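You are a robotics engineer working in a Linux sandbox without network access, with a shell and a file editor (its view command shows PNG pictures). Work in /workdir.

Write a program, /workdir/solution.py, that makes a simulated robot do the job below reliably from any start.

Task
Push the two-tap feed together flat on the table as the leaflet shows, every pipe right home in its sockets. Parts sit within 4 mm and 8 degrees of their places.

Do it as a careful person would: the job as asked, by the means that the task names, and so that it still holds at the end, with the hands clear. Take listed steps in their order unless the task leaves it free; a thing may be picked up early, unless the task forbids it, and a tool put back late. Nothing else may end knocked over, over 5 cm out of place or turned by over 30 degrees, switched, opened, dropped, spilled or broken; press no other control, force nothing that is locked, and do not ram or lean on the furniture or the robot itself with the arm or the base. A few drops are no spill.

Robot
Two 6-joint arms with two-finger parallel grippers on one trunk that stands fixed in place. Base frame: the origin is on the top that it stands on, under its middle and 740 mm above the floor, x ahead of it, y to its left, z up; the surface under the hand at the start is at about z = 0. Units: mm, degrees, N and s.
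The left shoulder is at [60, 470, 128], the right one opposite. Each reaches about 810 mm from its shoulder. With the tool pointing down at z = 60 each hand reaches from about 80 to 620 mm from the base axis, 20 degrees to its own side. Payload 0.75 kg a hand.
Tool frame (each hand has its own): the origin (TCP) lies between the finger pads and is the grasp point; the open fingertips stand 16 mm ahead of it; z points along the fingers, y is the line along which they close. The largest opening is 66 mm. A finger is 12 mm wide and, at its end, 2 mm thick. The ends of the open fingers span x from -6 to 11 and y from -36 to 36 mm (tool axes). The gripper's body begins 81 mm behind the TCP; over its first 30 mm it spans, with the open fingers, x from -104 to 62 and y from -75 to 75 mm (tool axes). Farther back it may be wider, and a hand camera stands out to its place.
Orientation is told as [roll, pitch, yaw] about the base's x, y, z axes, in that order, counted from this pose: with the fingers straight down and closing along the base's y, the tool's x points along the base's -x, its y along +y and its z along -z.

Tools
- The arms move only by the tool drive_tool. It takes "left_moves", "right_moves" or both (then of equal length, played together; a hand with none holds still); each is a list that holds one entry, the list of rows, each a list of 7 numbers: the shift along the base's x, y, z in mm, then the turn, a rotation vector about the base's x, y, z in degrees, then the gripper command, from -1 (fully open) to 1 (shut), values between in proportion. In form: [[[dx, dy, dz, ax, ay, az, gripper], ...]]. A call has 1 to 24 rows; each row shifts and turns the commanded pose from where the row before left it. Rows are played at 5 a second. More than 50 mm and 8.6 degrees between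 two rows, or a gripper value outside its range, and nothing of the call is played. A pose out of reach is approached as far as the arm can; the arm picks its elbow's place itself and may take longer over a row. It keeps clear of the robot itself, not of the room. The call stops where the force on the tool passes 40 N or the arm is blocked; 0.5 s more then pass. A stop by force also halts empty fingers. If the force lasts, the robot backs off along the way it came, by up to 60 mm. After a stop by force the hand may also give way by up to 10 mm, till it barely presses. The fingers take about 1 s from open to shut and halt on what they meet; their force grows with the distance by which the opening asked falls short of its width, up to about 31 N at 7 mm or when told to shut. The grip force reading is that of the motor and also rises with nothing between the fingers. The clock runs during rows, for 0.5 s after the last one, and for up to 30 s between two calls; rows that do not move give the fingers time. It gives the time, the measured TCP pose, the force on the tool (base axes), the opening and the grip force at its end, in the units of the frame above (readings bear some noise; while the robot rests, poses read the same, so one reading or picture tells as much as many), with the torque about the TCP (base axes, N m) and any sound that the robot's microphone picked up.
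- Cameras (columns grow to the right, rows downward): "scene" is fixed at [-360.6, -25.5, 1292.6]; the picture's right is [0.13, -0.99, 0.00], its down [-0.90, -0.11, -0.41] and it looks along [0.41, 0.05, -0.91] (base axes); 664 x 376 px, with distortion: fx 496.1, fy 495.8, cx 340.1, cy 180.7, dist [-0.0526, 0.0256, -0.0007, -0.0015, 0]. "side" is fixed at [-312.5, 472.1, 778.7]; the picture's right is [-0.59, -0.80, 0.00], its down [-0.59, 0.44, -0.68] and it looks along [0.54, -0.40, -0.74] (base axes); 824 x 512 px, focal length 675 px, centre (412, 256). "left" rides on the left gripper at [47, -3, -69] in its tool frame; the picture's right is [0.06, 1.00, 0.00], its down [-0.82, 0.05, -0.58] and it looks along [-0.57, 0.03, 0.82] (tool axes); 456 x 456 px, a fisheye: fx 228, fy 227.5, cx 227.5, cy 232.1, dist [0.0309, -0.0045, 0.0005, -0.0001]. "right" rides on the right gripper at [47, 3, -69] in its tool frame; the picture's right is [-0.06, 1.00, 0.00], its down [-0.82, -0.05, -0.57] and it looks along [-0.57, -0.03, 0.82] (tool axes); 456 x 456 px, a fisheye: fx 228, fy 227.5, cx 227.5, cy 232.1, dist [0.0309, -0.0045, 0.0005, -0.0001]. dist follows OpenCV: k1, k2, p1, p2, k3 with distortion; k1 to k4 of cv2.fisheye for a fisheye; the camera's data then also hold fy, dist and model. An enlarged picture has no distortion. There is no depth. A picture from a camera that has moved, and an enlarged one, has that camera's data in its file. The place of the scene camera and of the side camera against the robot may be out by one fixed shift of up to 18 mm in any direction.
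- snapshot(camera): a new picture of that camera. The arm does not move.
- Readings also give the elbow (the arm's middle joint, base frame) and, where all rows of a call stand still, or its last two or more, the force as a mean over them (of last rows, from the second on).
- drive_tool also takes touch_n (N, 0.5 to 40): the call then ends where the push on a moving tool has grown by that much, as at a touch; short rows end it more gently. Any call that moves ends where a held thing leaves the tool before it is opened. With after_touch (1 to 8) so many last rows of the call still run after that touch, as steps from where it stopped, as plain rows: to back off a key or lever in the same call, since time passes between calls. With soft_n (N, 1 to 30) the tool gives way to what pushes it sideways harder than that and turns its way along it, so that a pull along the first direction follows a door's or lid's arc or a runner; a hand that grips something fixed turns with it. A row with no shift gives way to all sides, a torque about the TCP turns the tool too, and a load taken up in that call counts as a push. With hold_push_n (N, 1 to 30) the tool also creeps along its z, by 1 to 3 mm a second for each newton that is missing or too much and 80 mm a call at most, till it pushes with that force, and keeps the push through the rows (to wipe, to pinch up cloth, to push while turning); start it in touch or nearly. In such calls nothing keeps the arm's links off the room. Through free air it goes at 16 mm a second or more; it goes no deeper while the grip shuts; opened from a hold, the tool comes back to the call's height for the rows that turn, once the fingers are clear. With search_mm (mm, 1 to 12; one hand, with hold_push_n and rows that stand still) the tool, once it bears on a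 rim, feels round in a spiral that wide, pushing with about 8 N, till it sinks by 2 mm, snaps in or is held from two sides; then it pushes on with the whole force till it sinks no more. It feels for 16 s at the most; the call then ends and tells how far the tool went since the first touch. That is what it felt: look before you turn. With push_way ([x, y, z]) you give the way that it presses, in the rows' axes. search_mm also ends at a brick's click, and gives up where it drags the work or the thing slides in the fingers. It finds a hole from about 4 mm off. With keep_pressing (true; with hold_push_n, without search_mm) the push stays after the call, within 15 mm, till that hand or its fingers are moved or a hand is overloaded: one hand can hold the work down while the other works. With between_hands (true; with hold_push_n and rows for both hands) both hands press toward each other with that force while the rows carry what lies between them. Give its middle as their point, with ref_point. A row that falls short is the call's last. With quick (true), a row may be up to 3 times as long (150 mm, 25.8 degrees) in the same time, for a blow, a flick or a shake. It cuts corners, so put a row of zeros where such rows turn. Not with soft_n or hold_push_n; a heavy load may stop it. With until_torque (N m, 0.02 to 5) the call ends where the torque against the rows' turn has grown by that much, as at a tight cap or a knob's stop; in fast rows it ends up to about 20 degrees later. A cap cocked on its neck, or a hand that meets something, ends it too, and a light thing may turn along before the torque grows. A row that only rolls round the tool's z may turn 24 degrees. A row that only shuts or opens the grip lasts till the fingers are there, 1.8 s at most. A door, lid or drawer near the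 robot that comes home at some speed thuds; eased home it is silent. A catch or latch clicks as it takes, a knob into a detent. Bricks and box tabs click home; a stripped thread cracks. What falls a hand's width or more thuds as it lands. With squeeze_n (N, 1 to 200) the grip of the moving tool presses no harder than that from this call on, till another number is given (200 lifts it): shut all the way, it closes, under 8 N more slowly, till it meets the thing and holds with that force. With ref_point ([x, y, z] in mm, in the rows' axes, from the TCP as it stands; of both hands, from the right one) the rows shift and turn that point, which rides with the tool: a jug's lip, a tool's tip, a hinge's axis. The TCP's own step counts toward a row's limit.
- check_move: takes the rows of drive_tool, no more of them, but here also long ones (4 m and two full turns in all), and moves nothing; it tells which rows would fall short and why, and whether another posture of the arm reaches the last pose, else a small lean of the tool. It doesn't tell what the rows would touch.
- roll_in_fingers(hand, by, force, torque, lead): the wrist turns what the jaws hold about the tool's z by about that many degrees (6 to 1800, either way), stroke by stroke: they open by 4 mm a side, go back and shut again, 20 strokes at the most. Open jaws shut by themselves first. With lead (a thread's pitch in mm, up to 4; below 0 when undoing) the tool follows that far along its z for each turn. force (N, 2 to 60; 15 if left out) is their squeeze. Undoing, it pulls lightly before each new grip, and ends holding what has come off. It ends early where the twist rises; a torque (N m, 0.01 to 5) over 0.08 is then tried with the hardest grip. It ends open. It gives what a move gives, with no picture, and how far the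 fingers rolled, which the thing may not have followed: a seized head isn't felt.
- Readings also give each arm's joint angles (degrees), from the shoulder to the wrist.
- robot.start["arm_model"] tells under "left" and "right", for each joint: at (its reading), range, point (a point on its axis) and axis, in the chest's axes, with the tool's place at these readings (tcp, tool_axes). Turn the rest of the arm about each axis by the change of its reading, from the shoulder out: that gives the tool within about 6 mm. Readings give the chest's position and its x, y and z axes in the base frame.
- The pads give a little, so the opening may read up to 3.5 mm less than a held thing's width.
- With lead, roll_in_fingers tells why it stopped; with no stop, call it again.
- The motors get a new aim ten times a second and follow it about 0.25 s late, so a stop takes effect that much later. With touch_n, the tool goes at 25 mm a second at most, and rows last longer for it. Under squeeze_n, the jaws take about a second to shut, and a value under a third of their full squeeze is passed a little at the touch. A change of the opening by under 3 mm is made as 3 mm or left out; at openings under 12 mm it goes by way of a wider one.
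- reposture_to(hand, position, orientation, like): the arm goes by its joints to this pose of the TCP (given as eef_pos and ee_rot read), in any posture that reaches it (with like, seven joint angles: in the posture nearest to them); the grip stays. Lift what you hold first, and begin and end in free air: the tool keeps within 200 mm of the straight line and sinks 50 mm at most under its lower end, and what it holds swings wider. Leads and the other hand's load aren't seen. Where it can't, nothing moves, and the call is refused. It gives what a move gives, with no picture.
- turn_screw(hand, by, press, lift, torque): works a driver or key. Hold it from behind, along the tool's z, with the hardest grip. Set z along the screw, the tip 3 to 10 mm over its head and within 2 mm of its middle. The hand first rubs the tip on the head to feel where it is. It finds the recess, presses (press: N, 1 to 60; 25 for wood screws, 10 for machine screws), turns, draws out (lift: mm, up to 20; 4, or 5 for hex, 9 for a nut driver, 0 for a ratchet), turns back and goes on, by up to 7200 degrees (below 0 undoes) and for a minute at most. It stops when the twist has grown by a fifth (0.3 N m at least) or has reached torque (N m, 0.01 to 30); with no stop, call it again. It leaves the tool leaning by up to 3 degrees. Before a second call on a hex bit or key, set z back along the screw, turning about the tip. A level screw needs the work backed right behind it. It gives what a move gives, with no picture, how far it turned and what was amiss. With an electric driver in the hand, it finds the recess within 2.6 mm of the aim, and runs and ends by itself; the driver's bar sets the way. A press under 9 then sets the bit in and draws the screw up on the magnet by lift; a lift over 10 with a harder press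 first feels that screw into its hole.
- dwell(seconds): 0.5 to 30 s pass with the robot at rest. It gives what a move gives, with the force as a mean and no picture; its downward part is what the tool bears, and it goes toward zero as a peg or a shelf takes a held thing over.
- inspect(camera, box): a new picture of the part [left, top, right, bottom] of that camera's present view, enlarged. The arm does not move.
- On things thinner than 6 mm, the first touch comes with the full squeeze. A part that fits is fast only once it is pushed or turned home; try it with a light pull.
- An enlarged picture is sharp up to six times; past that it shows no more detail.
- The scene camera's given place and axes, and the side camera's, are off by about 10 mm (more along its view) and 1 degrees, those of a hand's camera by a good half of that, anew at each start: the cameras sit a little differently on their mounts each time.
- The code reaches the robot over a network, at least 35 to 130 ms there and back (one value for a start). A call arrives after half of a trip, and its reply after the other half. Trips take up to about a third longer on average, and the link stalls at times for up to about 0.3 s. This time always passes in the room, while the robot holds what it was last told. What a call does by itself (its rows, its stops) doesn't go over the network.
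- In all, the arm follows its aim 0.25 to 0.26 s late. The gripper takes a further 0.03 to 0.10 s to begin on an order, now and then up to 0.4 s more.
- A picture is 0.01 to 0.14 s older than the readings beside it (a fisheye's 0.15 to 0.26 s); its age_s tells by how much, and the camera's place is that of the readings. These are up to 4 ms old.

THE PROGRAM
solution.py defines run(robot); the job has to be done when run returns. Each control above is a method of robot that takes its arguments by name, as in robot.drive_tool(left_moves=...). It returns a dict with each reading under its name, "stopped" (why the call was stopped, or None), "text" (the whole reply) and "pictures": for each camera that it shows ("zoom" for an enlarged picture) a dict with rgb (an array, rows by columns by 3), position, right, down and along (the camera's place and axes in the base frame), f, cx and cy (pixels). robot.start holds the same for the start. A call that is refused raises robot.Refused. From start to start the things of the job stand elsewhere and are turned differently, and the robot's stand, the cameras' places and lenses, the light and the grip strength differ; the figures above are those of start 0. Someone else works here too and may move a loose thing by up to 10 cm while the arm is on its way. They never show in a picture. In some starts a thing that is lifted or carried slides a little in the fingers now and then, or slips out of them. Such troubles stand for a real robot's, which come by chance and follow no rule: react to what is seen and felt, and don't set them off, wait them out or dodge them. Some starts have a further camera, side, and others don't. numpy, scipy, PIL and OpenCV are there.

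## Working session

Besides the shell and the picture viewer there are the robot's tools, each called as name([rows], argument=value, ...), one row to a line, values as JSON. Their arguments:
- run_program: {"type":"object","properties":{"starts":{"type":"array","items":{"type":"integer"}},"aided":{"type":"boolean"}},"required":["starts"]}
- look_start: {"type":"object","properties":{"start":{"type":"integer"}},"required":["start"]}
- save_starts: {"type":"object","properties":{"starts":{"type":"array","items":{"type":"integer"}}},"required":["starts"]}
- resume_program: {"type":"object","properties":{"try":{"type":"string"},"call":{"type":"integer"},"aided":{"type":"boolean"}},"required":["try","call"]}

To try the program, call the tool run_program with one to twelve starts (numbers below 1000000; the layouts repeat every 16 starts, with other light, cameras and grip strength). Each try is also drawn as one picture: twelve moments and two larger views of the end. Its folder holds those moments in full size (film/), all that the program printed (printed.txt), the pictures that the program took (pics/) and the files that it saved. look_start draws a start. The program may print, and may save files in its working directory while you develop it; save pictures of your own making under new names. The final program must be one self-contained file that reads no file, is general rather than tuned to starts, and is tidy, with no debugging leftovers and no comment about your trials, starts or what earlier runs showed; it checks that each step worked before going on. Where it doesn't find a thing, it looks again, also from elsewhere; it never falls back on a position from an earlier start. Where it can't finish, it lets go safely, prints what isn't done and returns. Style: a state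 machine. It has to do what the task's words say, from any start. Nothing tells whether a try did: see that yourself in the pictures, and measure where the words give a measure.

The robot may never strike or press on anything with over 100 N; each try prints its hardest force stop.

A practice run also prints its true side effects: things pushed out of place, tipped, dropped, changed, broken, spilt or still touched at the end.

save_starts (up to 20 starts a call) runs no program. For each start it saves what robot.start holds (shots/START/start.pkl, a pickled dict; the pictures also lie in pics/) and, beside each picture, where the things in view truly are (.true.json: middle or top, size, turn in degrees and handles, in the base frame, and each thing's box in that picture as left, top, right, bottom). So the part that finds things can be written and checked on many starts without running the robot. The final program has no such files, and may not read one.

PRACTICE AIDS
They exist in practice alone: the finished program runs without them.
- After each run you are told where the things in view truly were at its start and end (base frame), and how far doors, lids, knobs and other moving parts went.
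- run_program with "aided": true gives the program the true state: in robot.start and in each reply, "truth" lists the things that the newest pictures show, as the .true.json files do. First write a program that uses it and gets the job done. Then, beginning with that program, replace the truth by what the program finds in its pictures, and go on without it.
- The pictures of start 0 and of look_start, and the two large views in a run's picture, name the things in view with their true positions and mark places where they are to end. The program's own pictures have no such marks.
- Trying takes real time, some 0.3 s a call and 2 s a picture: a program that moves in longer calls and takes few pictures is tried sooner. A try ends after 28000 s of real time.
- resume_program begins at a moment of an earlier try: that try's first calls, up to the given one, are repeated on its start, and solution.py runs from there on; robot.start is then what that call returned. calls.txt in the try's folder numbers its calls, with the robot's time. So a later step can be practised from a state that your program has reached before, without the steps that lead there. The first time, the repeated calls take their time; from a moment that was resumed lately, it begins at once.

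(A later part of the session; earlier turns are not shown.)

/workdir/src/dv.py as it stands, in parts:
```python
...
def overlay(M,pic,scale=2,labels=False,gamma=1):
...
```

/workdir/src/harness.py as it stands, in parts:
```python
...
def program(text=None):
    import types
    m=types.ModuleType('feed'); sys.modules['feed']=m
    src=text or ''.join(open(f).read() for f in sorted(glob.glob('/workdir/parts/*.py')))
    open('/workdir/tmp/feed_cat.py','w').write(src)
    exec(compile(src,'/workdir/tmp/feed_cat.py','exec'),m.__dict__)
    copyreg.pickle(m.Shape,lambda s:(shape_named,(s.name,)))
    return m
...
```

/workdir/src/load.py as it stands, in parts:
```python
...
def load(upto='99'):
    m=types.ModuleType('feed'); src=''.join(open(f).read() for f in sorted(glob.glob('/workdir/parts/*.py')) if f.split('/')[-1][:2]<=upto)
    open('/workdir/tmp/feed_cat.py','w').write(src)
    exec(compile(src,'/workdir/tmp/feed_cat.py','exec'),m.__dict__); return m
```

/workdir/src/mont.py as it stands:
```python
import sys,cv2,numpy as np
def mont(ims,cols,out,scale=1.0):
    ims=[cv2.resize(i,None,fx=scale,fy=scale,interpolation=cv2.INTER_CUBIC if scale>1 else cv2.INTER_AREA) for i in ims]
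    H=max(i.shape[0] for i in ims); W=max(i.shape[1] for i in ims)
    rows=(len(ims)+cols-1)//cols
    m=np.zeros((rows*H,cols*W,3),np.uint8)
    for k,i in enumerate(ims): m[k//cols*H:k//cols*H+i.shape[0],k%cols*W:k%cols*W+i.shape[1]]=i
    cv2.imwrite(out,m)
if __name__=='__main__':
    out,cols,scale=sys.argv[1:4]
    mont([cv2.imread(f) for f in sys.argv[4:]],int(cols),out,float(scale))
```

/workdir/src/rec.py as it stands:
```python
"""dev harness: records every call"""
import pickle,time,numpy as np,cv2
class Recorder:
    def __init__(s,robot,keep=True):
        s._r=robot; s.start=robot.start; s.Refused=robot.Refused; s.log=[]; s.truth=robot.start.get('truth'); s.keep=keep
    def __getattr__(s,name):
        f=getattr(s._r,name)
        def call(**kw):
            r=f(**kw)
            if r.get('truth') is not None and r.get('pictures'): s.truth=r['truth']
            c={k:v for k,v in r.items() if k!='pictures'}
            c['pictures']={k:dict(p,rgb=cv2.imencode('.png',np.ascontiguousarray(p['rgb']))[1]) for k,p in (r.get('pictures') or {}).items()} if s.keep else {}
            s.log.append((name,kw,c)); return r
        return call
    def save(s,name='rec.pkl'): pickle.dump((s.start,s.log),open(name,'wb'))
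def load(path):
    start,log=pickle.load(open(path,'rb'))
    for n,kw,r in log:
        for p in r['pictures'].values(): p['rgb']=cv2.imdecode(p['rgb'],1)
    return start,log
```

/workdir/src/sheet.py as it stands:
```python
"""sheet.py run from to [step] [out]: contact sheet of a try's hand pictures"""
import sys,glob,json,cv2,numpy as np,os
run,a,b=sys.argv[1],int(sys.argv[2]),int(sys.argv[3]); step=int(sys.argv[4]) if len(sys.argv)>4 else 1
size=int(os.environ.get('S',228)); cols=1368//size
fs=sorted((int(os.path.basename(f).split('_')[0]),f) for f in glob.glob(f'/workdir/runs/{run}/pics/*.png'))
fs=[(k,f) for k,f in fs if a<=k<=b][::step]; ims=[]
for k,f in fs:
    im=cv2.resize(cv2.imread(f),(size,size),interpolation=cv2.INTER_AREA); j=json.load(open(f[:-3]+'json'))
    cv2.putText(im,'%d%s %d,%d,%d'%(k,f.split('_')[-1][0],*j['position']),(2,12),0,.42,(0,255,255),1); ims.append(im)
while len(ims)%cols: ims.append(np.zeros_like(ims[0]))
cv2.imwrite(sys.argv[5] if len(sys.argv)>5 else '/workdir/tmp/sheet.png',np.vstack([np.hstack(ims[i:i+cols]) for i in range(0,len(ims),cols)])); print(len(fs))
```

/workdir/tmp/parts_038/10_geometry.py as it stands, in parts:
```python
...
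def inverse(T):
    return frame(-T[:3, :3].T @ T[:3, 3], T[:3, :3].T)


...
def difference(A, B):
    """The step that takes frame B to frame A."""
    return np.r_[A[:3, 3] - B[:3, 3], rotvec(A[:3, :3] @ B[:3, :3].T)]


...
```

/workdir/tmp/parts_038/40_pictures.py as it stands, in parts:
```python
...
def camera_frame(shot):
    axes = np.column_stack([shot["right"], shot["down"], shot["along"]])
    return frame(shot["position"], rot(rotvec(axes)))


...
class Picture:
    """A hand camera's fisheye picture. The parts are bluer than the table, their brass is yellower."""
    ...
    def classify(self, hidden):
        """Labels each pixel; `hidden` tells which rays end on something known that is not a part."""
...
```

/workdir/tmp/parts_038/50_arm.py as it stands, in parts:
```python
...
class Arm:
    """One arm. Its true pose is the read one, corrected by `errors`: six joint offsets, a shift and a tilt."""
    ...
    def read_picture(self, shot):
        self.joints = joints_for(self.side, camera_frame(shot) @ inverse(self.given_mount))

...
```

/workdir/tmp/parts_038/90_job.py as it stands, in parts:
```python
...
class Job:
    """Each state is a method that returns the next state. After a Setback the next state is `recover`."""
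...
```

View /workdir/tmp/sheet.png

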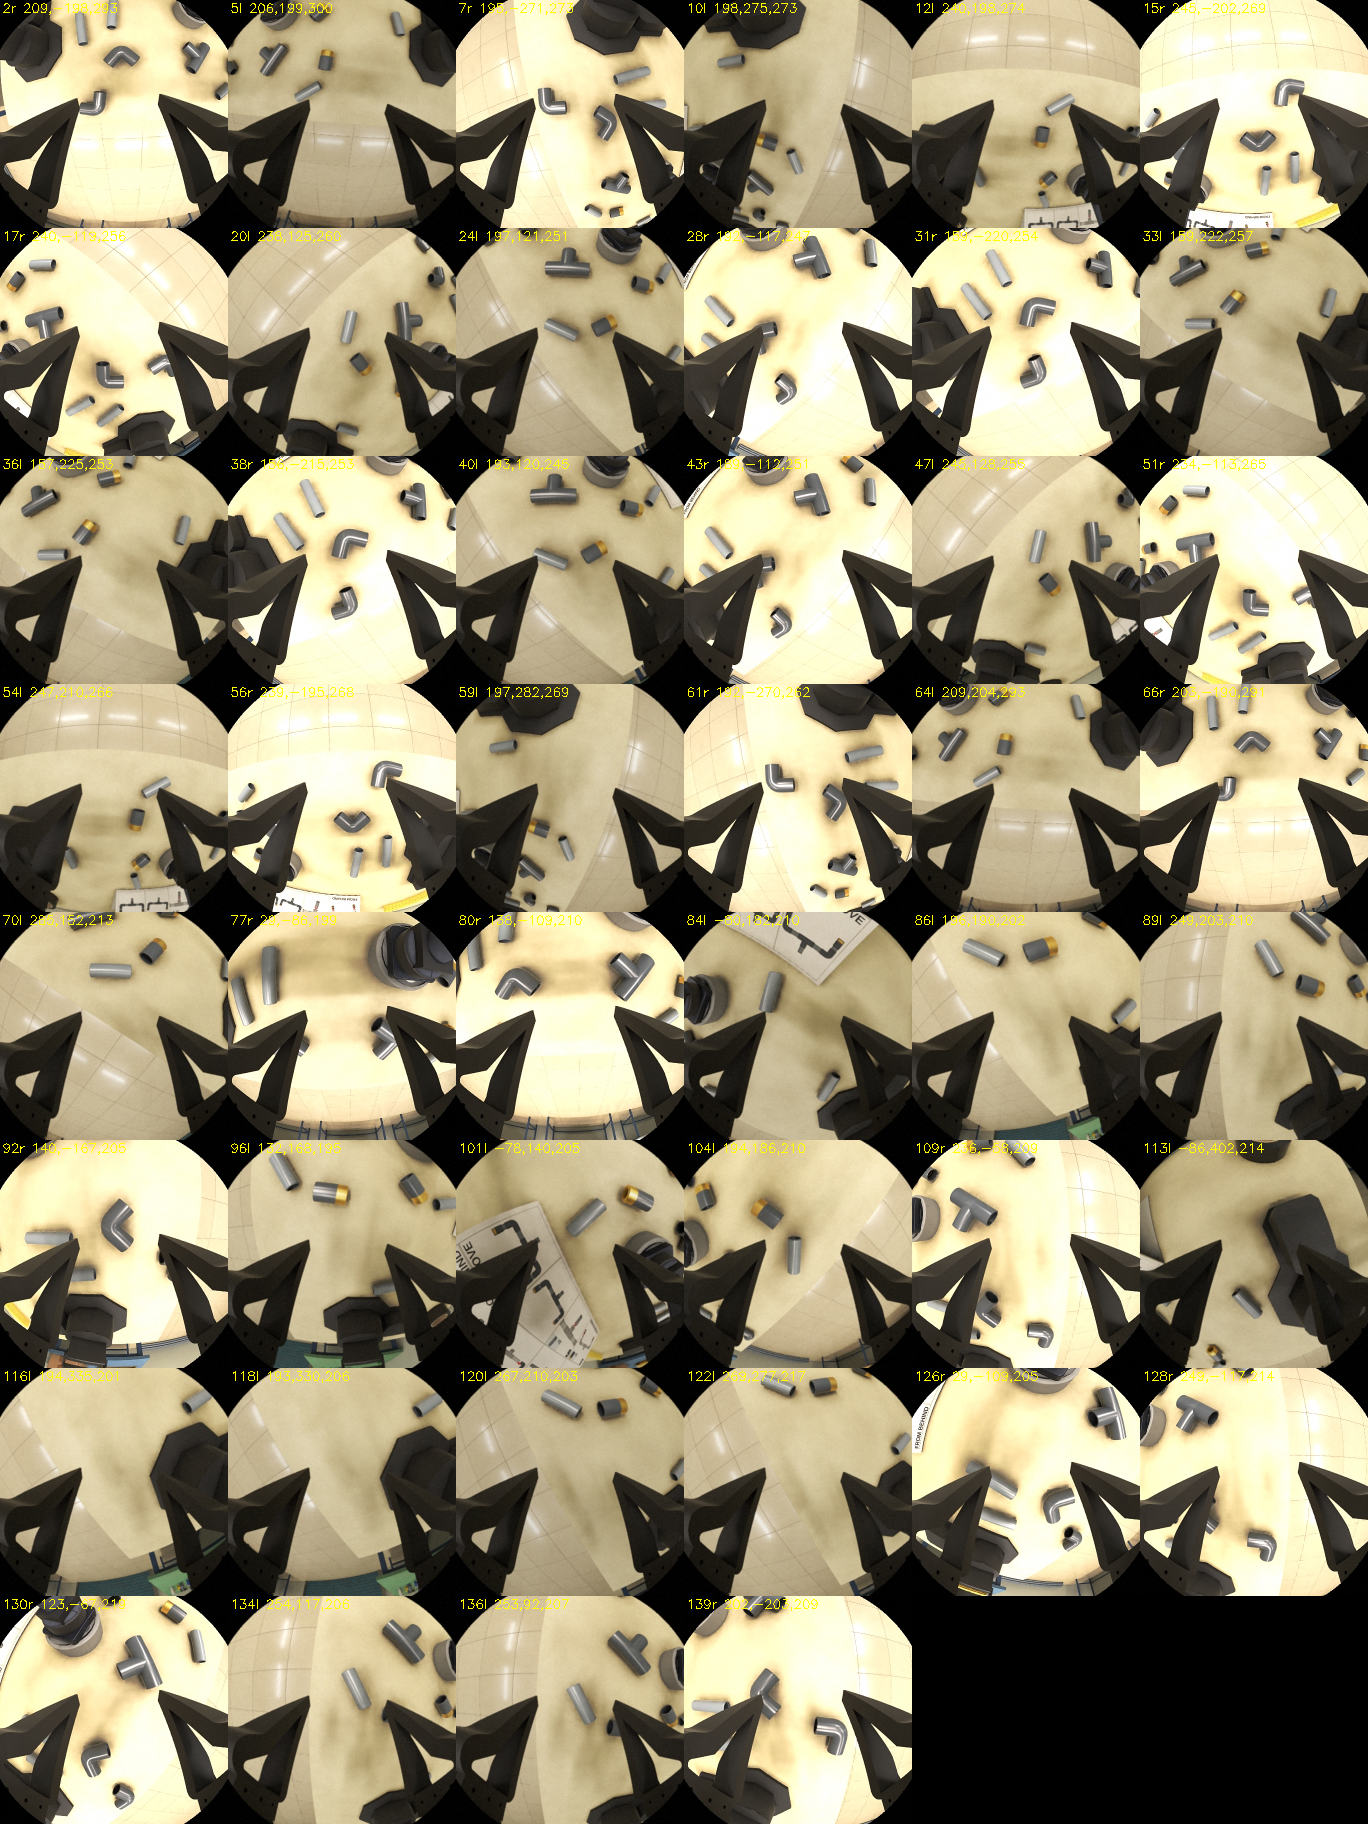

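```bash
cd /workdir; ls shots | wc -l; ls shots | tr '\n' ' '; cat src/dv.py; cat tmp/align_test.py; python - <<'EOF'
import glob,os,cv2,numpy as np
rows=[]
for d in sorted(glob.glob('/workdir/runs/0[1-9]*')):
    for side in('left','right'):
        fs=sorted(f for f in glob.glob(d+f'/pics/0[0-6]?_{side}.png'))[1:10]
        if len(fs)<6: continue
        ims=np.array([cv2.imread(f)[40:190,120:340,::-1] for f in fs]).reshape(-1,3)
        rows.append((np.mean(ims[:,0]>=250),os.path.basename(d),side,np.median(ims,0)))
rows.sort(key=lambda r:-r[0]); seen=set()
for r in rows:
    k=(r[1].split('_')[1],r[2])
    if k in seen: continue
    seen.add(k)
    if len(seen)<16: print('%.2f'%r[0],*r[1:])
print(len(seen)); 
rows.sort(key=lambda r:r[3].mean())
for r in rows[:8]: print('%.2f'%r[0],*r[1:])
EOF
```

```text
16
0 1 10 11 12 13 14 15 2 3 4 5 6 7 8 9 import numpy as np,cv2
from mont import mont
np.set_printoptions(precision=1,suppress=True,linewidth=200)
NAMES={'long pipe':'long pipe','short pipe':'short pipe','feed elbow':'elbow','feed tee':'tee','brass-ended socket':'socket'}
def true_origin(t):
    c=np.array(t['centre'],float); a=np.radians(t['yaw']); u=np.array([np.cos(a),np.sin(a),0]); v=np.array([-u[1],u[0],0])
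    return c-15.5*v if t['name']=='feed tee' else c-15.5*(u+v) if t['name']=='feed elbow' else c
def part_error(part,truth):
    c=[true_origin(t) for t in truth if NAMES.get(t['name'])==part.shape.name]
    return min((part.T[:3,3]-x for x in c),key=np.linalg.norm) if c else np.full(3,np.nan)
def overlay(M,pic,scale=2,labels=False,gamma=1):
    im=((pic.rgb[...,::-1]/255)**gamma*255).astype(np.uint8)
    if labels and pic.labels is not None:
        col=np.array([[0,0,0],[255,0,0],[0,255,255],[255,255,255],[80,0,80]],np.uint8)[pic.labels]; im=np.where((pic.labels>0)[...,None],im//2+col//2,im)
    im=cv2.resize(im,None,fx=scale,fy=scale,interpolation=cv2.INTER_CUBIC)
    poses={p:p.T for p in M.known}
    for p in M.in_view(pic,poses):
        e=M.edges(pic,p,poses)
        for u,f in zip(e['pixel'],e['free']): cv2.circle(im,tuple(int(round(x)) for x in ((u+.5)*scale-.5)*16),16,(0,0,255) if f else (0,255,0),-1,cv2.LINE_AA,4)
    return im
import sys,pickle,gzip,time,copy; sys.path[:0]=['src','tmp']
import harness,numpy as np,cv2
F=harness.program(); np.set_printoptions(precision=1,suppress=True,linewidth=200)
rng=np.random.default_rng(0); N=int(sys.argv[1])
for run in sys.argv[2:]:
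    start,log=pickle.load(open(f'runs/{run}/rec.pkl','rb')); P=pickle.load(gzip.open(f'runs/{run}/points.pkl'))
    ks=[p for p in P if p[1]=='survey'][0][0]; ref=pickle.loads([p for p in P if p[0]>=120][0][2]).arms
    if run=='031_start30': ref[0].errors=np.array([.7,.5,.1,-1.5,1.2,1.7,6.8,2.4,3.5,-.1,.7,0]); ref[1].errors=np.array([1.5,.1,-.2,-4.8,-.2,-2.4,-1.5,3.7,.4,.5,-.1,-.1])
    out=[]
    for trial in range(N):
        job=pickle.loads(P[0][2]); M=job.map; pics=[]; refs=[]
        add={a:np.zeros(6) if not trial else r.errors[:6]-np.clip(rng.normal(size=6),-1.8,1.8)*[1.2,.5,.5,3,2.5,3] for a,r in zip(M.arms,ref)}
        for name,kw,r in log[:ks]:
            if name=='snapshot':
                i=int(kw['camera']=='right'); a=M.arms[i]; s=dict(r['pictures'][a.name]); s['rgb']=cv2.imdecode(s['rgb'],1); a.read_picture(s); refs.append(ref[i].tool_at(a.joints)@ref[i].mount); a.joints=a.joints+add[a]
                pics.append(F.Picture(s,a)); pics[-1].classify(M.hidden)
        for a in M.arms: a.mount=F.find_mount(a,[p for p in pics if p.arm is a])
        def err():
            for p in pics: p.update_pose()
            e=np.array([p.on_plane(p.centre,15)[:2]-(T[:3,3]+T[:3,2]*(15-T[2,3])/T[2,2])[:2] for p,T in zip(pics,refs)]); ang=max(F.length(F.difference(p.T,T)[3:]) for p,T in zip(pics,refs))
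            return F.length(e-e.mean(0)).max(),ang
        b=err(); t=time.time(); M.align(pics,50); M.align(pics,15); t=time.time()-t; out.append('%.0f/%.1f>%.1f/%.1f'%(*b,*err()))
        lost=[0]; lose=M.lose; M.lose=lambda p:(lost.__setitem__(0,lost[0]+1),lose(p)); ag=[]
        ke=[p for p in P if p[0]>ks][0][0]
        for name,kw,r in log[ks:ke]:
            if name=='drive_tool':
                for a in M.arms: a.read(r); a.joints=a.joints+add[a]
            if name=='snapshot':
                a=M.arms[int(kw['camera']=='right')]; s=dict(r['pictures'][a.name]); s['rgb']=cv2.imdecode(s['rgb'],1); a.read_picture(s); a.joints=a.joints+add[a]
                p=F.Picture(s,a); p.classify(M.hidden); M.observe([p],F.SEARCH); ag.append(sum(q.seen for q in M.parts)/max(1,sum(q.seen/q.agreement for q in M.parts if q.seen)))
        out[-1]+='>%.1f/%.1f k%d l%d a%.2f |'%(*err(),len(M.known),lost[0],min(ag))
        if not trial: n=sum(len(p.strangers([])) for p in pics); sd=np.sqrt(np.diag(M.covariance))[:6]; dm=max(F.length(F.difference(a.mount,r.mount)) for a,r in zip(M.arms,ref))
    print(run,n,'%.1fs'%t,*out,flush=True)
0.79 039_start5208 right [255. 253. 204.]
0.15 024_start2 right [233. 207. 156.]
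0.07 038_start5205 right [221. 204. 159.]
0.06 033_start4108 right [226. 210. 170.]
0.03 039_start5214 left [226. 210. 174.]
0.01 022_start8 right [206. 185. 148.]
0.01 032_start2002 right [199. 188. 154.]
0.01 033_start4101 right [198. 200. 166.]
0.01 038_start5201 right [207. 189. 149.]
0.01 024_start7 right [203. 199. 167.]
0.01 038_start5204 right [213. 202. 164.]
0.00 033_start4104 right [211. 195. 148.]
0.00 022_start1 right [206. 192. 150.]
0.00 017_start4 left [184. 176. 144.]
0.00 032_start4101 left [211. 201. 160.]
79
0.00 031_start31 left [157. 143. 103.]
0.00 032_start4106 left [153. 145. 111.]
0.00 024_start3 right [169. 154. 104.]
0.00 031_start31 right [167. 152. 110.]
0.00 013_start0 right [179. 156. 108.]
0.00 017_start0 right [180. 157. 109.]
0.00 014_start0 right [180. 157. 109.]
0.00 016_start0 right [180. 157. 109.]
```

```bash
cd /workdir; python src/sheet.py 039_start5213 560 720 1 tmp/sheet2.png
```

```text
53
```

View /workdir/tmp/sheet2.png

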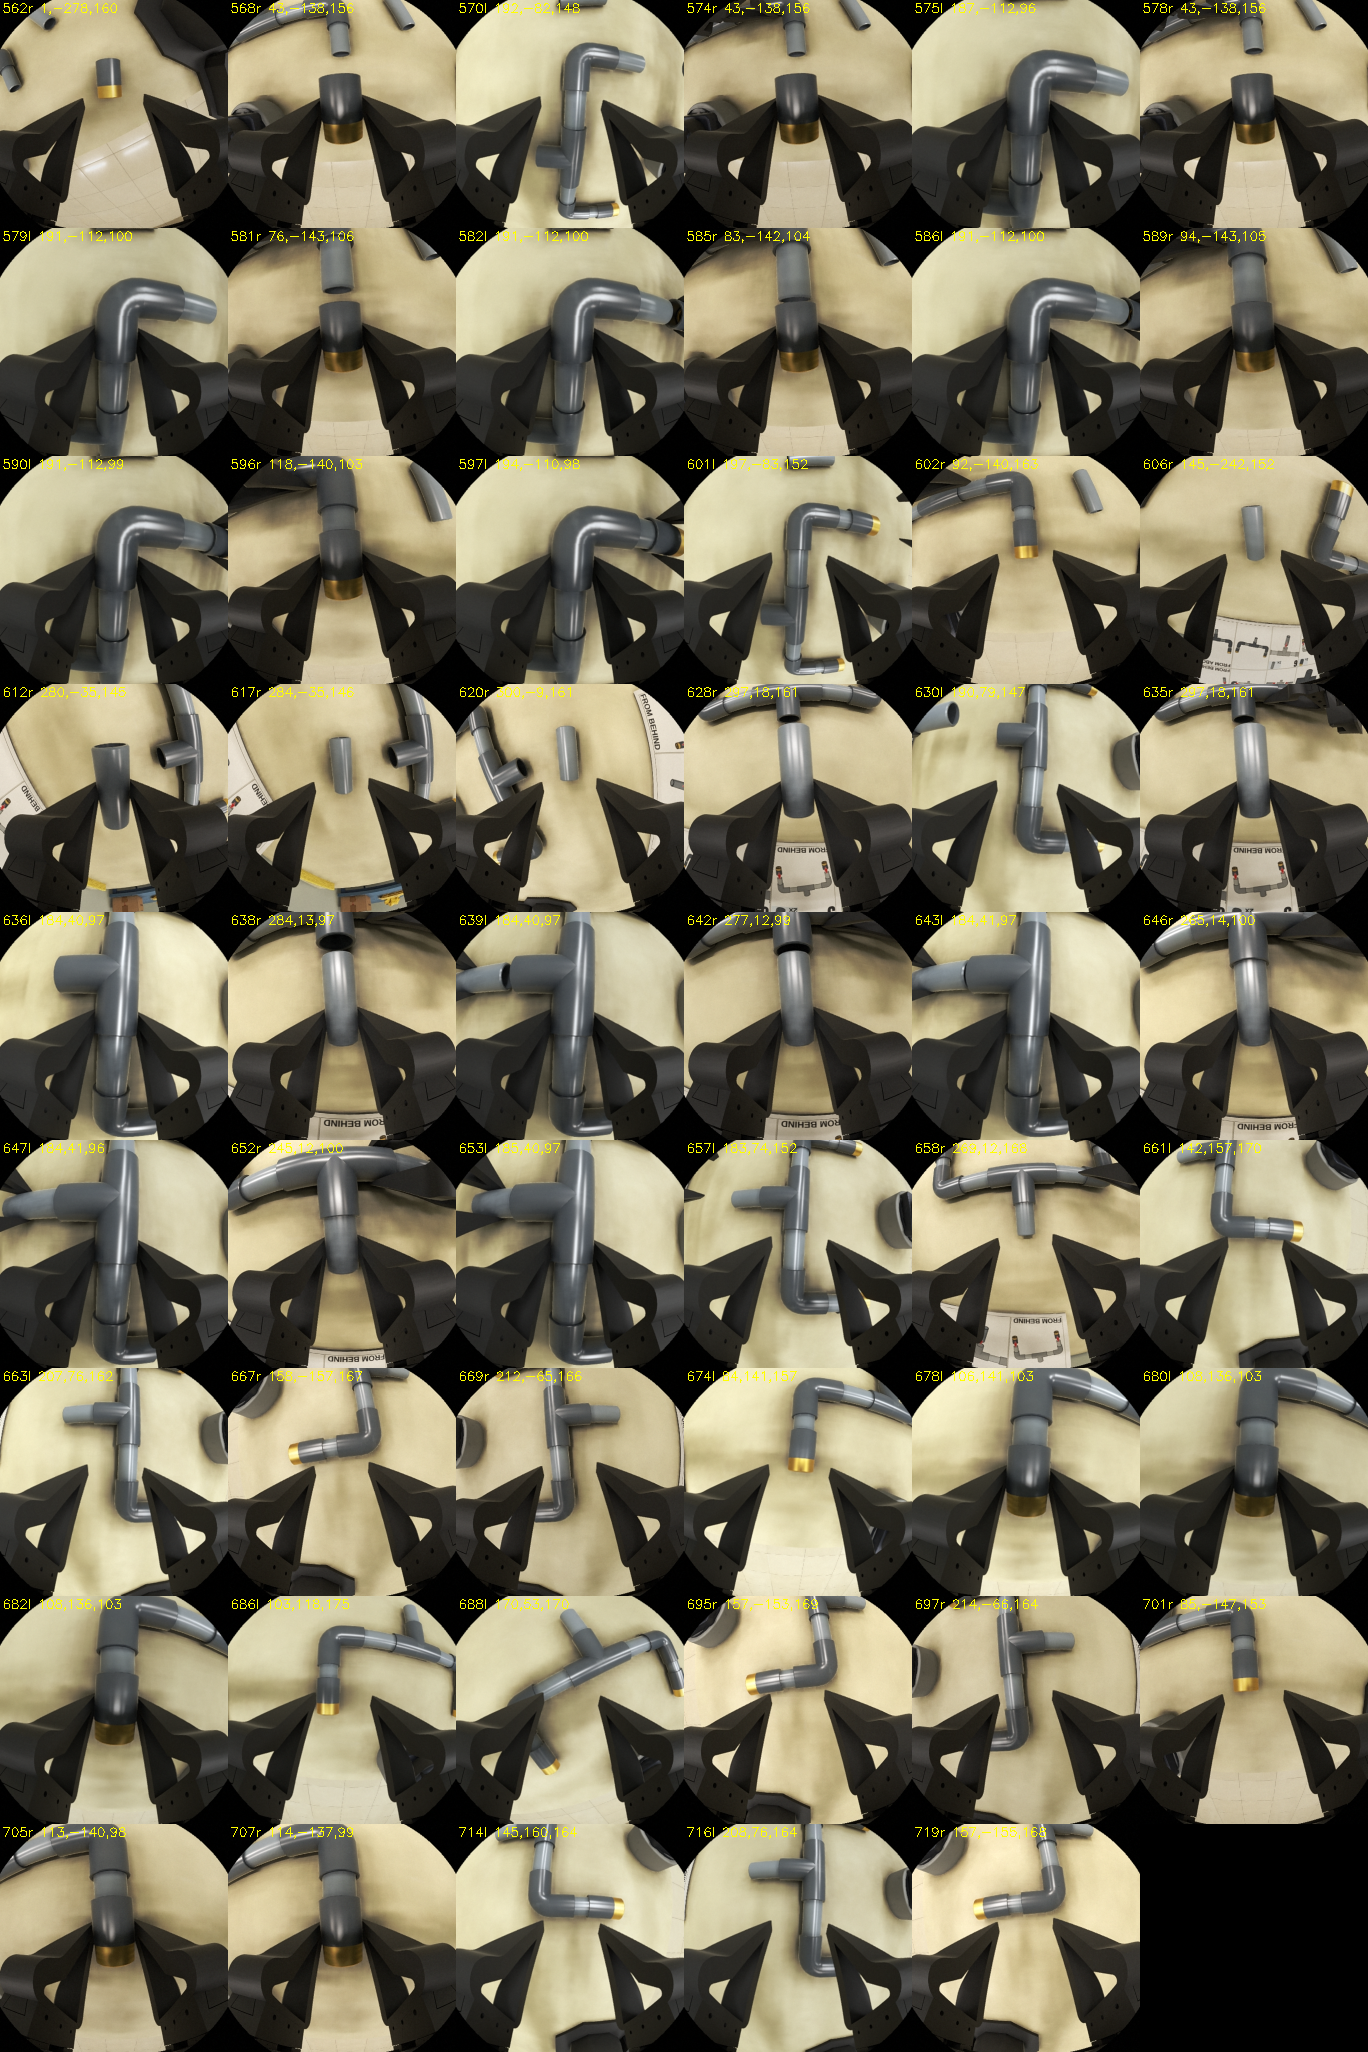

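```bash
cd /workdir; python src/sheet.py 039_start5213 714 800 1 tmp/sheet2.png
```

```text
33
```

View /workdir/tmp/sheet2.png

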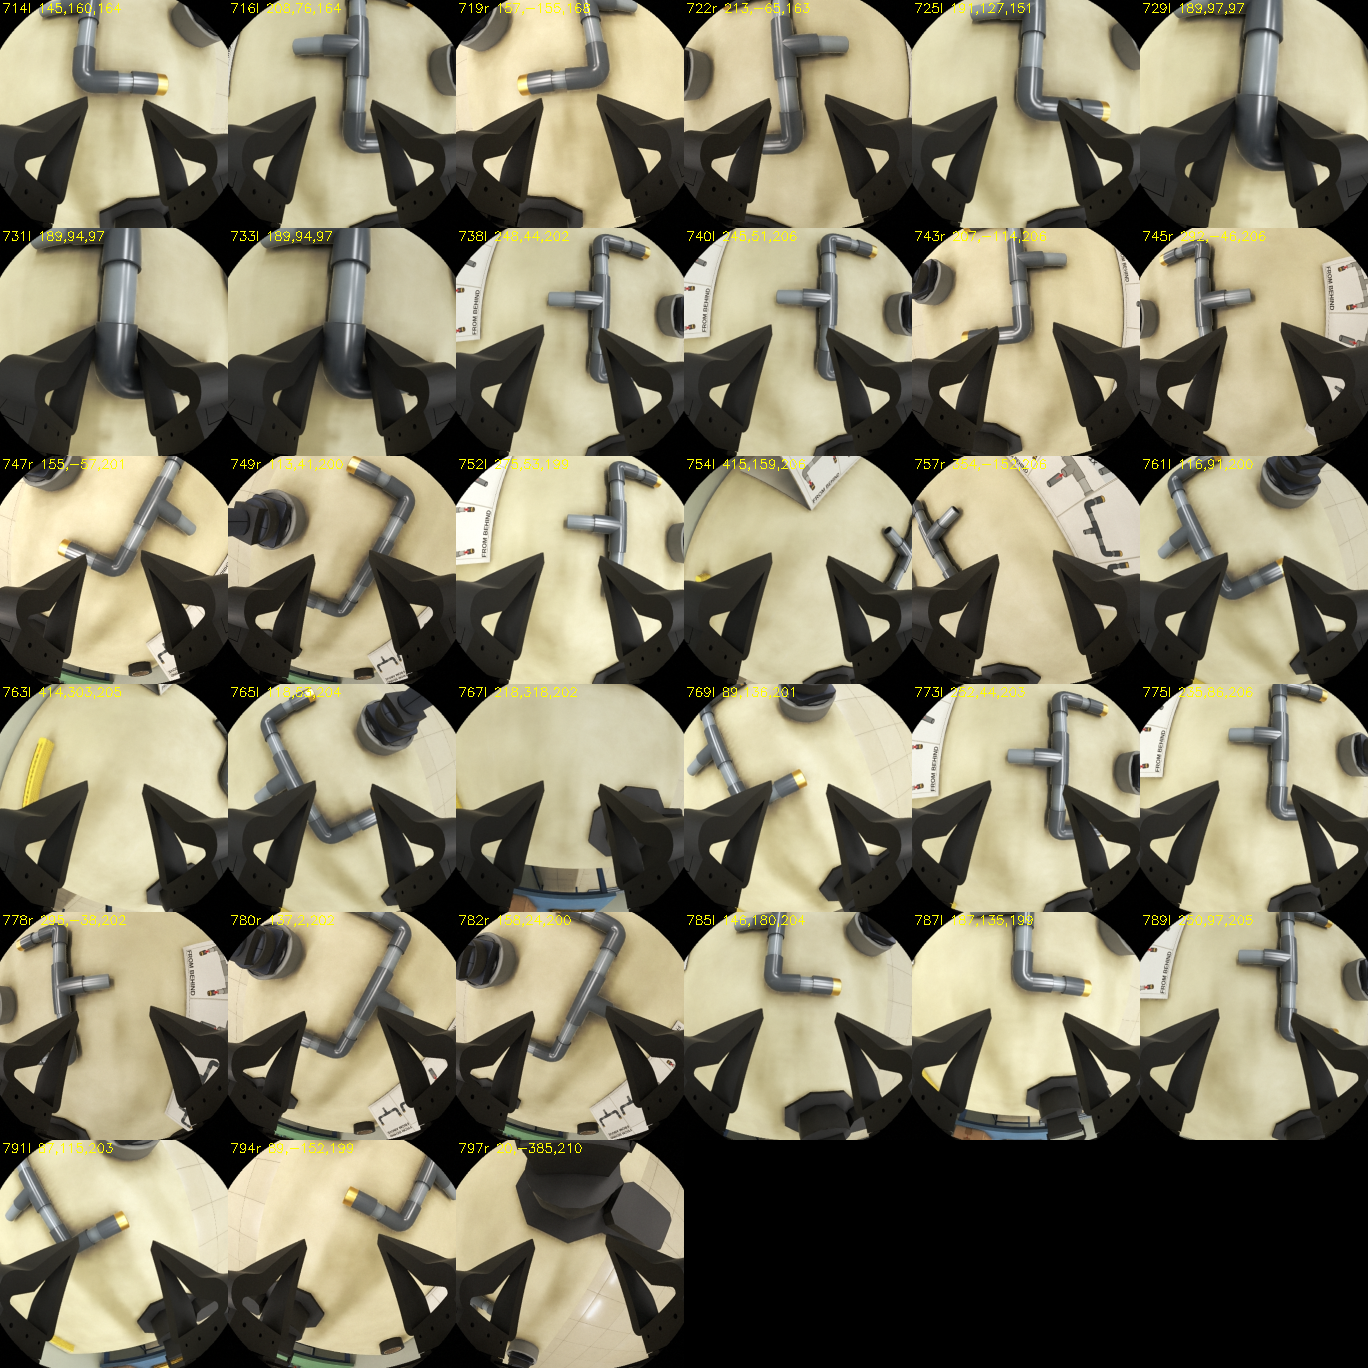

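```bash
cd /workdir
cat > src/fromfiles.py <<'EOF'
"""shots from a try's pics/ folder"""
import glob,os,json,cv2,numpy as np
def shot(f):
    s=json.load(open(f[:-3]+'json')); s['rgb']=cv2.imread(f)[...,::-1].copy(); return s
def shots(run,a=1,b=10**6):
    fs=sorted((int(os.path.basename(f).split('_')[0]),f) for f in glob.glob(f'/workdir/runs/{run}/pics/*.png'))
    return [(k,f.split('_')[-1][:-4],shot(f)) for k,f in fs if a<=k<=b]
class Robot:
    """only what Job() needs; the start's readings come from the cameras' nominal mounts"""
    def __init__(s,F,run):
        import pickle
        ref=pickle.load(open('/workdir/shots/0/start.pkl','rb')); s.start=dict(pictures={})
        for i,n in enumerate(('left','right')):
            sh=shot(f'/workdir/runs/{run}/pics/000_{n}.png'); s.start['pictures'][n]=sh
            T=F.camera_frame(sh)@F.inverse(F.Arm(n,i,ref).given_mount); R=T[:3,:3]@np.diag([-1.,1,-1])
            s.start[n+'_eef_pos']=T[:3,3]; s.start[n+'_grip_width']=66.
            s.start[n+'_ee_rot']=np.degrees([np.arctan2(R[2,1],R[2,2]),-np.arcsin(R[2,0]),np.arctan2(R[1,0],R[0,0])])
def picture(F,M,name,s):
    a=M.arms[name=='right']; a.read_picture(s); p=F.Picture(s,a); p.classify(M.hidden); return p
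EOF
cat > tmp/lab1.py <<'EOF'
import sys; sys.path[:0]=['src','tmp']
import harness,fromfiles as ff,dv,numpy as np,cv2,pickle
F=harness.program()
for k in range(0,16,5):
    st=pickle.load(open(f'shots/{k}/start.pkl','rb')); print(F.difference(F.Arm('right',1,st).given_mount,np.eye(4)))
run=sys.argv[1]; job=F.Job(ff.Robot(F,run)); M=job.map; ims=[]
for k in map(int,sys.argv[2:]):
    _,n,s=ff.shots(run,k,k)[0]; p=ff.picture(F,M,n,s)
    ims.append(np.vstack([s['rgb'][...,::-1],dv.overlay(M,p,1,True),cv2.applyColorMap(np.clip(p.hue*400+60,0,255).astype(np.uint8),cv2.COLORMAP_JET)]))
cv2.imwrite('tmp/lab.png',np.hstack(ims))
EOF
python tmp/lab1.py 039_start5208 31 139 274 324
```

```text
[ 46.8   3.  -67.4 -26.9 -28.4  90.1]
[ 44.9   2.2 -64.3 -27.  -28.5  90.1]
[ 46.9   2.1 -67.4 -26.9 -28.5  90.1]
[ 47.4   2.9 -67.3 -26.9 -28.6  90.2]
```

View /workdir/tmp/lab.png

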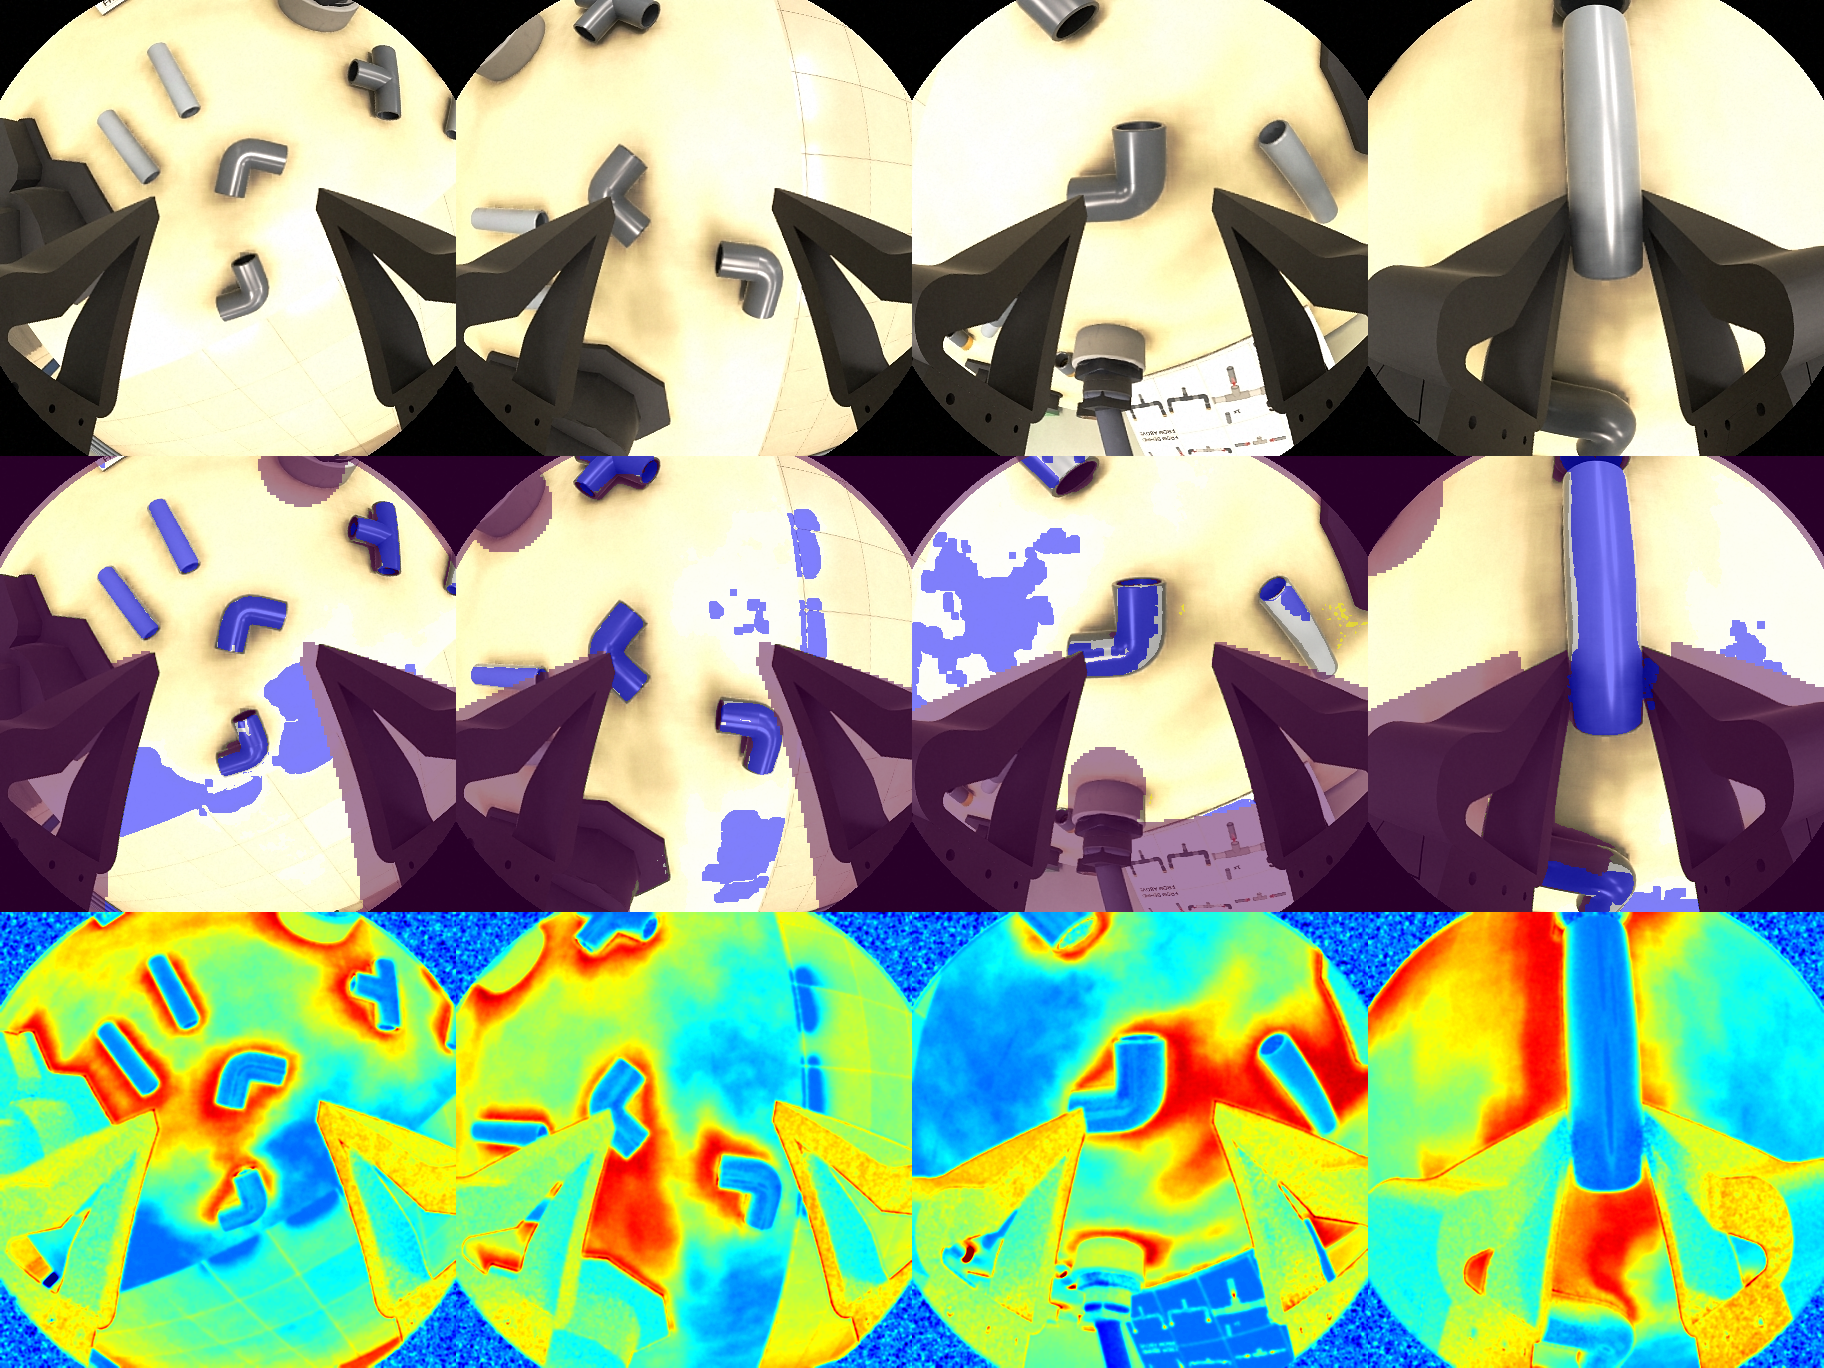

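save_starts(starts=[7000,7001,7002,7003,7004,7005,7006,7007,7008,7009,7010,7011,7012,7013,7014,7015,7016,7017,7018,7019])

```text
shots/7000: start.pkl, pics/000_scene.true.json, pics/000_right.true.json, pics/000_left.true.json, pics/000_side.true.json
shots/7001: start.pkl, pics/000_scene.true.json, pics/000_right.true.json, pics/000_left.true.json, pics/000_side.true.json
shots/7002: start.pkl, pics/000_scene.true.json, pics/000_right.true.json, pics/000_left.true.json, pics/000_side.true.json
shots/7003: start.pkl, pics/000_scene.true.json, pics/000_right.true.json, pics/000_left.true.json, pics/000_side.true.json
shots/7004: start.pkl, pics/000_scene.true.json, pics/000_right.true.json, pics/000_left.true.json, pics/000_side.true.json
shots/7005: start.pkl, pics/000_scene.true.json, pics/000_right.true.json, pics/000_left.true.json, pics/000_side.true.json
shots/7006: start.pkl, pics/000_scene.true.json, pics/000_right.true.json, pics/000_left.true.json, pics/000_side.true.json
shots/7007: start.pkl, pics/000_scene.true.json, pics/000_right.true.json, pics/000_left.true.json, pics/000_side.true.json
shots/7008: start.pkl, pics/000_scene.true.json, pics/000_right.true.json, pics/000_left.true.json, pics/000_side.true.json
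shots/7009: start.pkl, pics/000_scene.true.json, pics/000_right.true.json, pics/000_left.true.json, pics/000_side.true.json
shots/7010: start.pkl, pics/000_scene.true.json, pics/000_right.true.json, pics/000_left.true.json, pics/000_side.true.json
shots/7011: start.pkl, pics/000_scene.true.json, pics/000_right.true.json, pics/000_left.true.json, pics/000_side.true.json
shots/7012: start.pkl, pics/000_scene.true.json, pics/000_right.true.json, pics/000_left.true.json, pics/000_side.true.json
shots/7013: start.pkl, pics/000_scene.true.json, pics/000_right.true.json, pics/000_left.true.json, pics/000_side.true.json
shots/7014: start.pkl, pics/000_scene.true.json, pics/000_right.true.json, pics/000_left.true.json, pics/000_side.true.json
shots/7015: start.pkl, pics/000_scene.true.json, pics/000_right.true.json, pics/000_left.true.json, pics/000_side.true.json
shots/7016: start.pkl, pics/000_scene.true.json, pics/000_right.true.json, pics/000_left.true.json, pics/000_side.true.json
shots/7017: start.pkl, pics/000_scene.true.json, pics/000_right.true.json, pics/000_left.true.json, pics/000_side.true.json
shots/7018: start.pkl, pics/000_scene.true.json, pics/000_right.true.json, pics/000_left.true.json, pics/000_side.true.json
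shots/7019: start.pkl, pics/000_scene.true.json, pics/000_right.true.json, pics/000_left.true.json, pics/000_side.true.json
```

save_starts(starts=[5208,5212,5213,7020,7021,7022,7023,7024,7025,7026,7027,7028,7029,7030,7031,7032,7033,7034,7035,7036])

```text
shots/5208: start.pkl, pics/000_scene.true.json, pics/000_right.true.json, pics/000_left.true.json, pics/000_side.true.json
shots/5212: start.pkl, pics/000_scene.true.json, pics/000_right.true.json, pics/000_left.true.json, pics/000_side.true.json
shots/5213: start.pkl, pics/000_scene.true.json, pics/000_right.true.json, pics/000_left.true.json, pics/000_side.true.json
shots/7020: start.pkl, pics/000_scene.true.json, pics/000_right.true.json, pics/000_left.true.json, pics/000_side.true.json
shots/7021: start.pkl, pics/000_scene.true.json, pics/000_right.true.json, pics/000_left.true.json, pics/000_side.true.json
shots/7022: start.pkl, pics/000_scene.true.json, pics/000_right.true.json, pics/000_left.true.json, pics/000_side.true.json
shots/7023: start.pkl, pics/000_scene.true.json, pics/000_right.true.json, pics/000_left.true.json, pics/000_side.true.json
shots/7024: start.pkl, pics/000_scene.true.json, pics/000_right.true.json, pics/000_left.true.json, pics/000_side.true.json
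shots/7025: start.pkl, pics/000_scene.true.json, pics/000_right.true.json, pics/000_left.true.json, pics/000_side.true.json
shots/7026: start.pkl, pics/000_scene.true.json, pics/000_right.true.json, pics/000_left.true.json, pics/000_side.true.json
shots/7027: start.pkl, pics/000_scene.true.json, pics/000_right.true.json, pics/000_left.true.json, pics/000_side.true.json
shots/7028: start.pkl, pics/000_scene.true.json, pics/000_right.true.json, pics/000_left.true.json, pics/000_side.true.json
shots/7029: start.pkl, pics/000_scene.true.json, pics/000_right.true.json, pics/000_left.true.json, pics/000_side.true.json
shots/7030: start.pkl, pics/000_scene.true.json, pics/000_right.true.json, pics/000_left.true.json, pics/000_side.true.json
shots/7031: start.pkl, pics/000_scene.true.json, pics/000_right.true.json, pics/000_left.true.json, pics/000_side.true.json
shots/7032: start.pkl, pics/000_scene.true.json, pics/000_right.true.json, pics/000_left.true.json, pics/000_side.true.json
shots/7033: start.pkl, pics/000_scene.true.json, pics/000_right.true.json, pics/000_left.true.json, pics/000_side.true.json
shots/7034: start.pkl, pics/000_scene.true.json, pics/000_right.true.json, pics/000_left.true.json, pics/000_side.true.json
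shots/7035: start.pkl, pics/000_scene.true.json, pics/000_right.true.json, pics/000_left.true.json, pics/000_side.true.json
shots/7036: start.pkl, pics/000_scene.true.json, pics/000_right.true.json, pics/000_left.true.json, pics/000_side.true.json
```

save_starts(starts=[7037,7038,7039,7040,7041,7042,7043,7044,7045,7046,7047,7048,7049,7050,7051,7052,7053,7054,7055,7056])

```text
shots/7037: start.pkl, pics/000_scene.true.json, pics/000_right.true.json, pics/000_left.true.json, pics/000_side.true.json
shots/7038: start.pkl, pics/000_scene.true.json, pics/000_right.true.json, pics/000_left.true.json, pics/000_side.true.json
shots/7039: start.pkl, pics/000_scene.true.json, pics/000_right.true.json, pics/000_left.true.json, pics/000_side.true.json
shots/7040: start.pkl, pics/000_scene.true.json, pics/000_right.true.json, pics/000_left.true.json, pics/000_side.true.json
shots/7041: start.pkl, pics/000_scene.true.json, pics/000_right.true.json, pics/000_left.true.json, pics/000_side.true.json
shots/7042: start.pkl, pics/000_scene.true.json, pics/000_right.true.json, pics/000_left.true.json, pics/000_side.true.json
shots/7043: start.pkl, pics/000_scene.true.json, pics/000_right.true.json, pics/000_left.true.json, pics/000_side.true.json
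shots/7044: start.pkl, pics/000_scene.true.json, pics/000_right.true.json, pics/000_left.true.json, pics/000_side.true.json
shots/7045: start.pkl, pics/000_scene.true.json, pics/000_right.true.json, pics/000_left.true.json, pics/000_side.true.json
shots/7046: start.pkl, pics/000_scene.true.json, pics/000_right.true.json, pics/000_left.true.json, pics/000_side.true.json
shots/7047: start.pkl, pics/000_scene.true.json, pics/000_right.true.json, pics/000_left.true.json, pics/000_side.true.json
shots/7048: start.pkl, pics/000_scene.true.json, pics/000_right.true.json, pics/000_left.true.json, pics/000_side.true.json
shots/7049: start.pkl, pics/000_scene.true.json, pics/000_right.true.json, pics/000_left.true.json, pics/000_side.true.json
shots/7050: start.pkl, pics/000_scene.true.json, pics/000_right.true.json, pics/000_left.true.json, pics/000_side.true.json
shots/7051: start.pkl, pics/000_scene.true.json, pics/000_right.true.json, pics/000_left.true.json, pics/000_side.true.json
shots/7052: start.pkl, pics/000_scene.true.json, pics/000_right.true.json, pics/000_left.true.json, pics/000_side.true.json
shots/7053: start.pkl, pics/000_scene.true.json, pics/000_right.true.json, pics/000_left.true.json, pics/000_side.true.json
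shots/7054: start.pkl, pics/000_scene.true.json, pics/000_right.true.json, pics/000_left.true.json, pics/000_side.true.json
shots/7055: start.pkl, pics/000_scene.true.json, pics/000_right.true.json, pics/000_left.true.json, pics/000_side.true.json
shots/7056: start.pkl, pics/000_scene.true.json, pics/000_right.true.json, pics/000_left.true.json, pics/000_side.true.json
```

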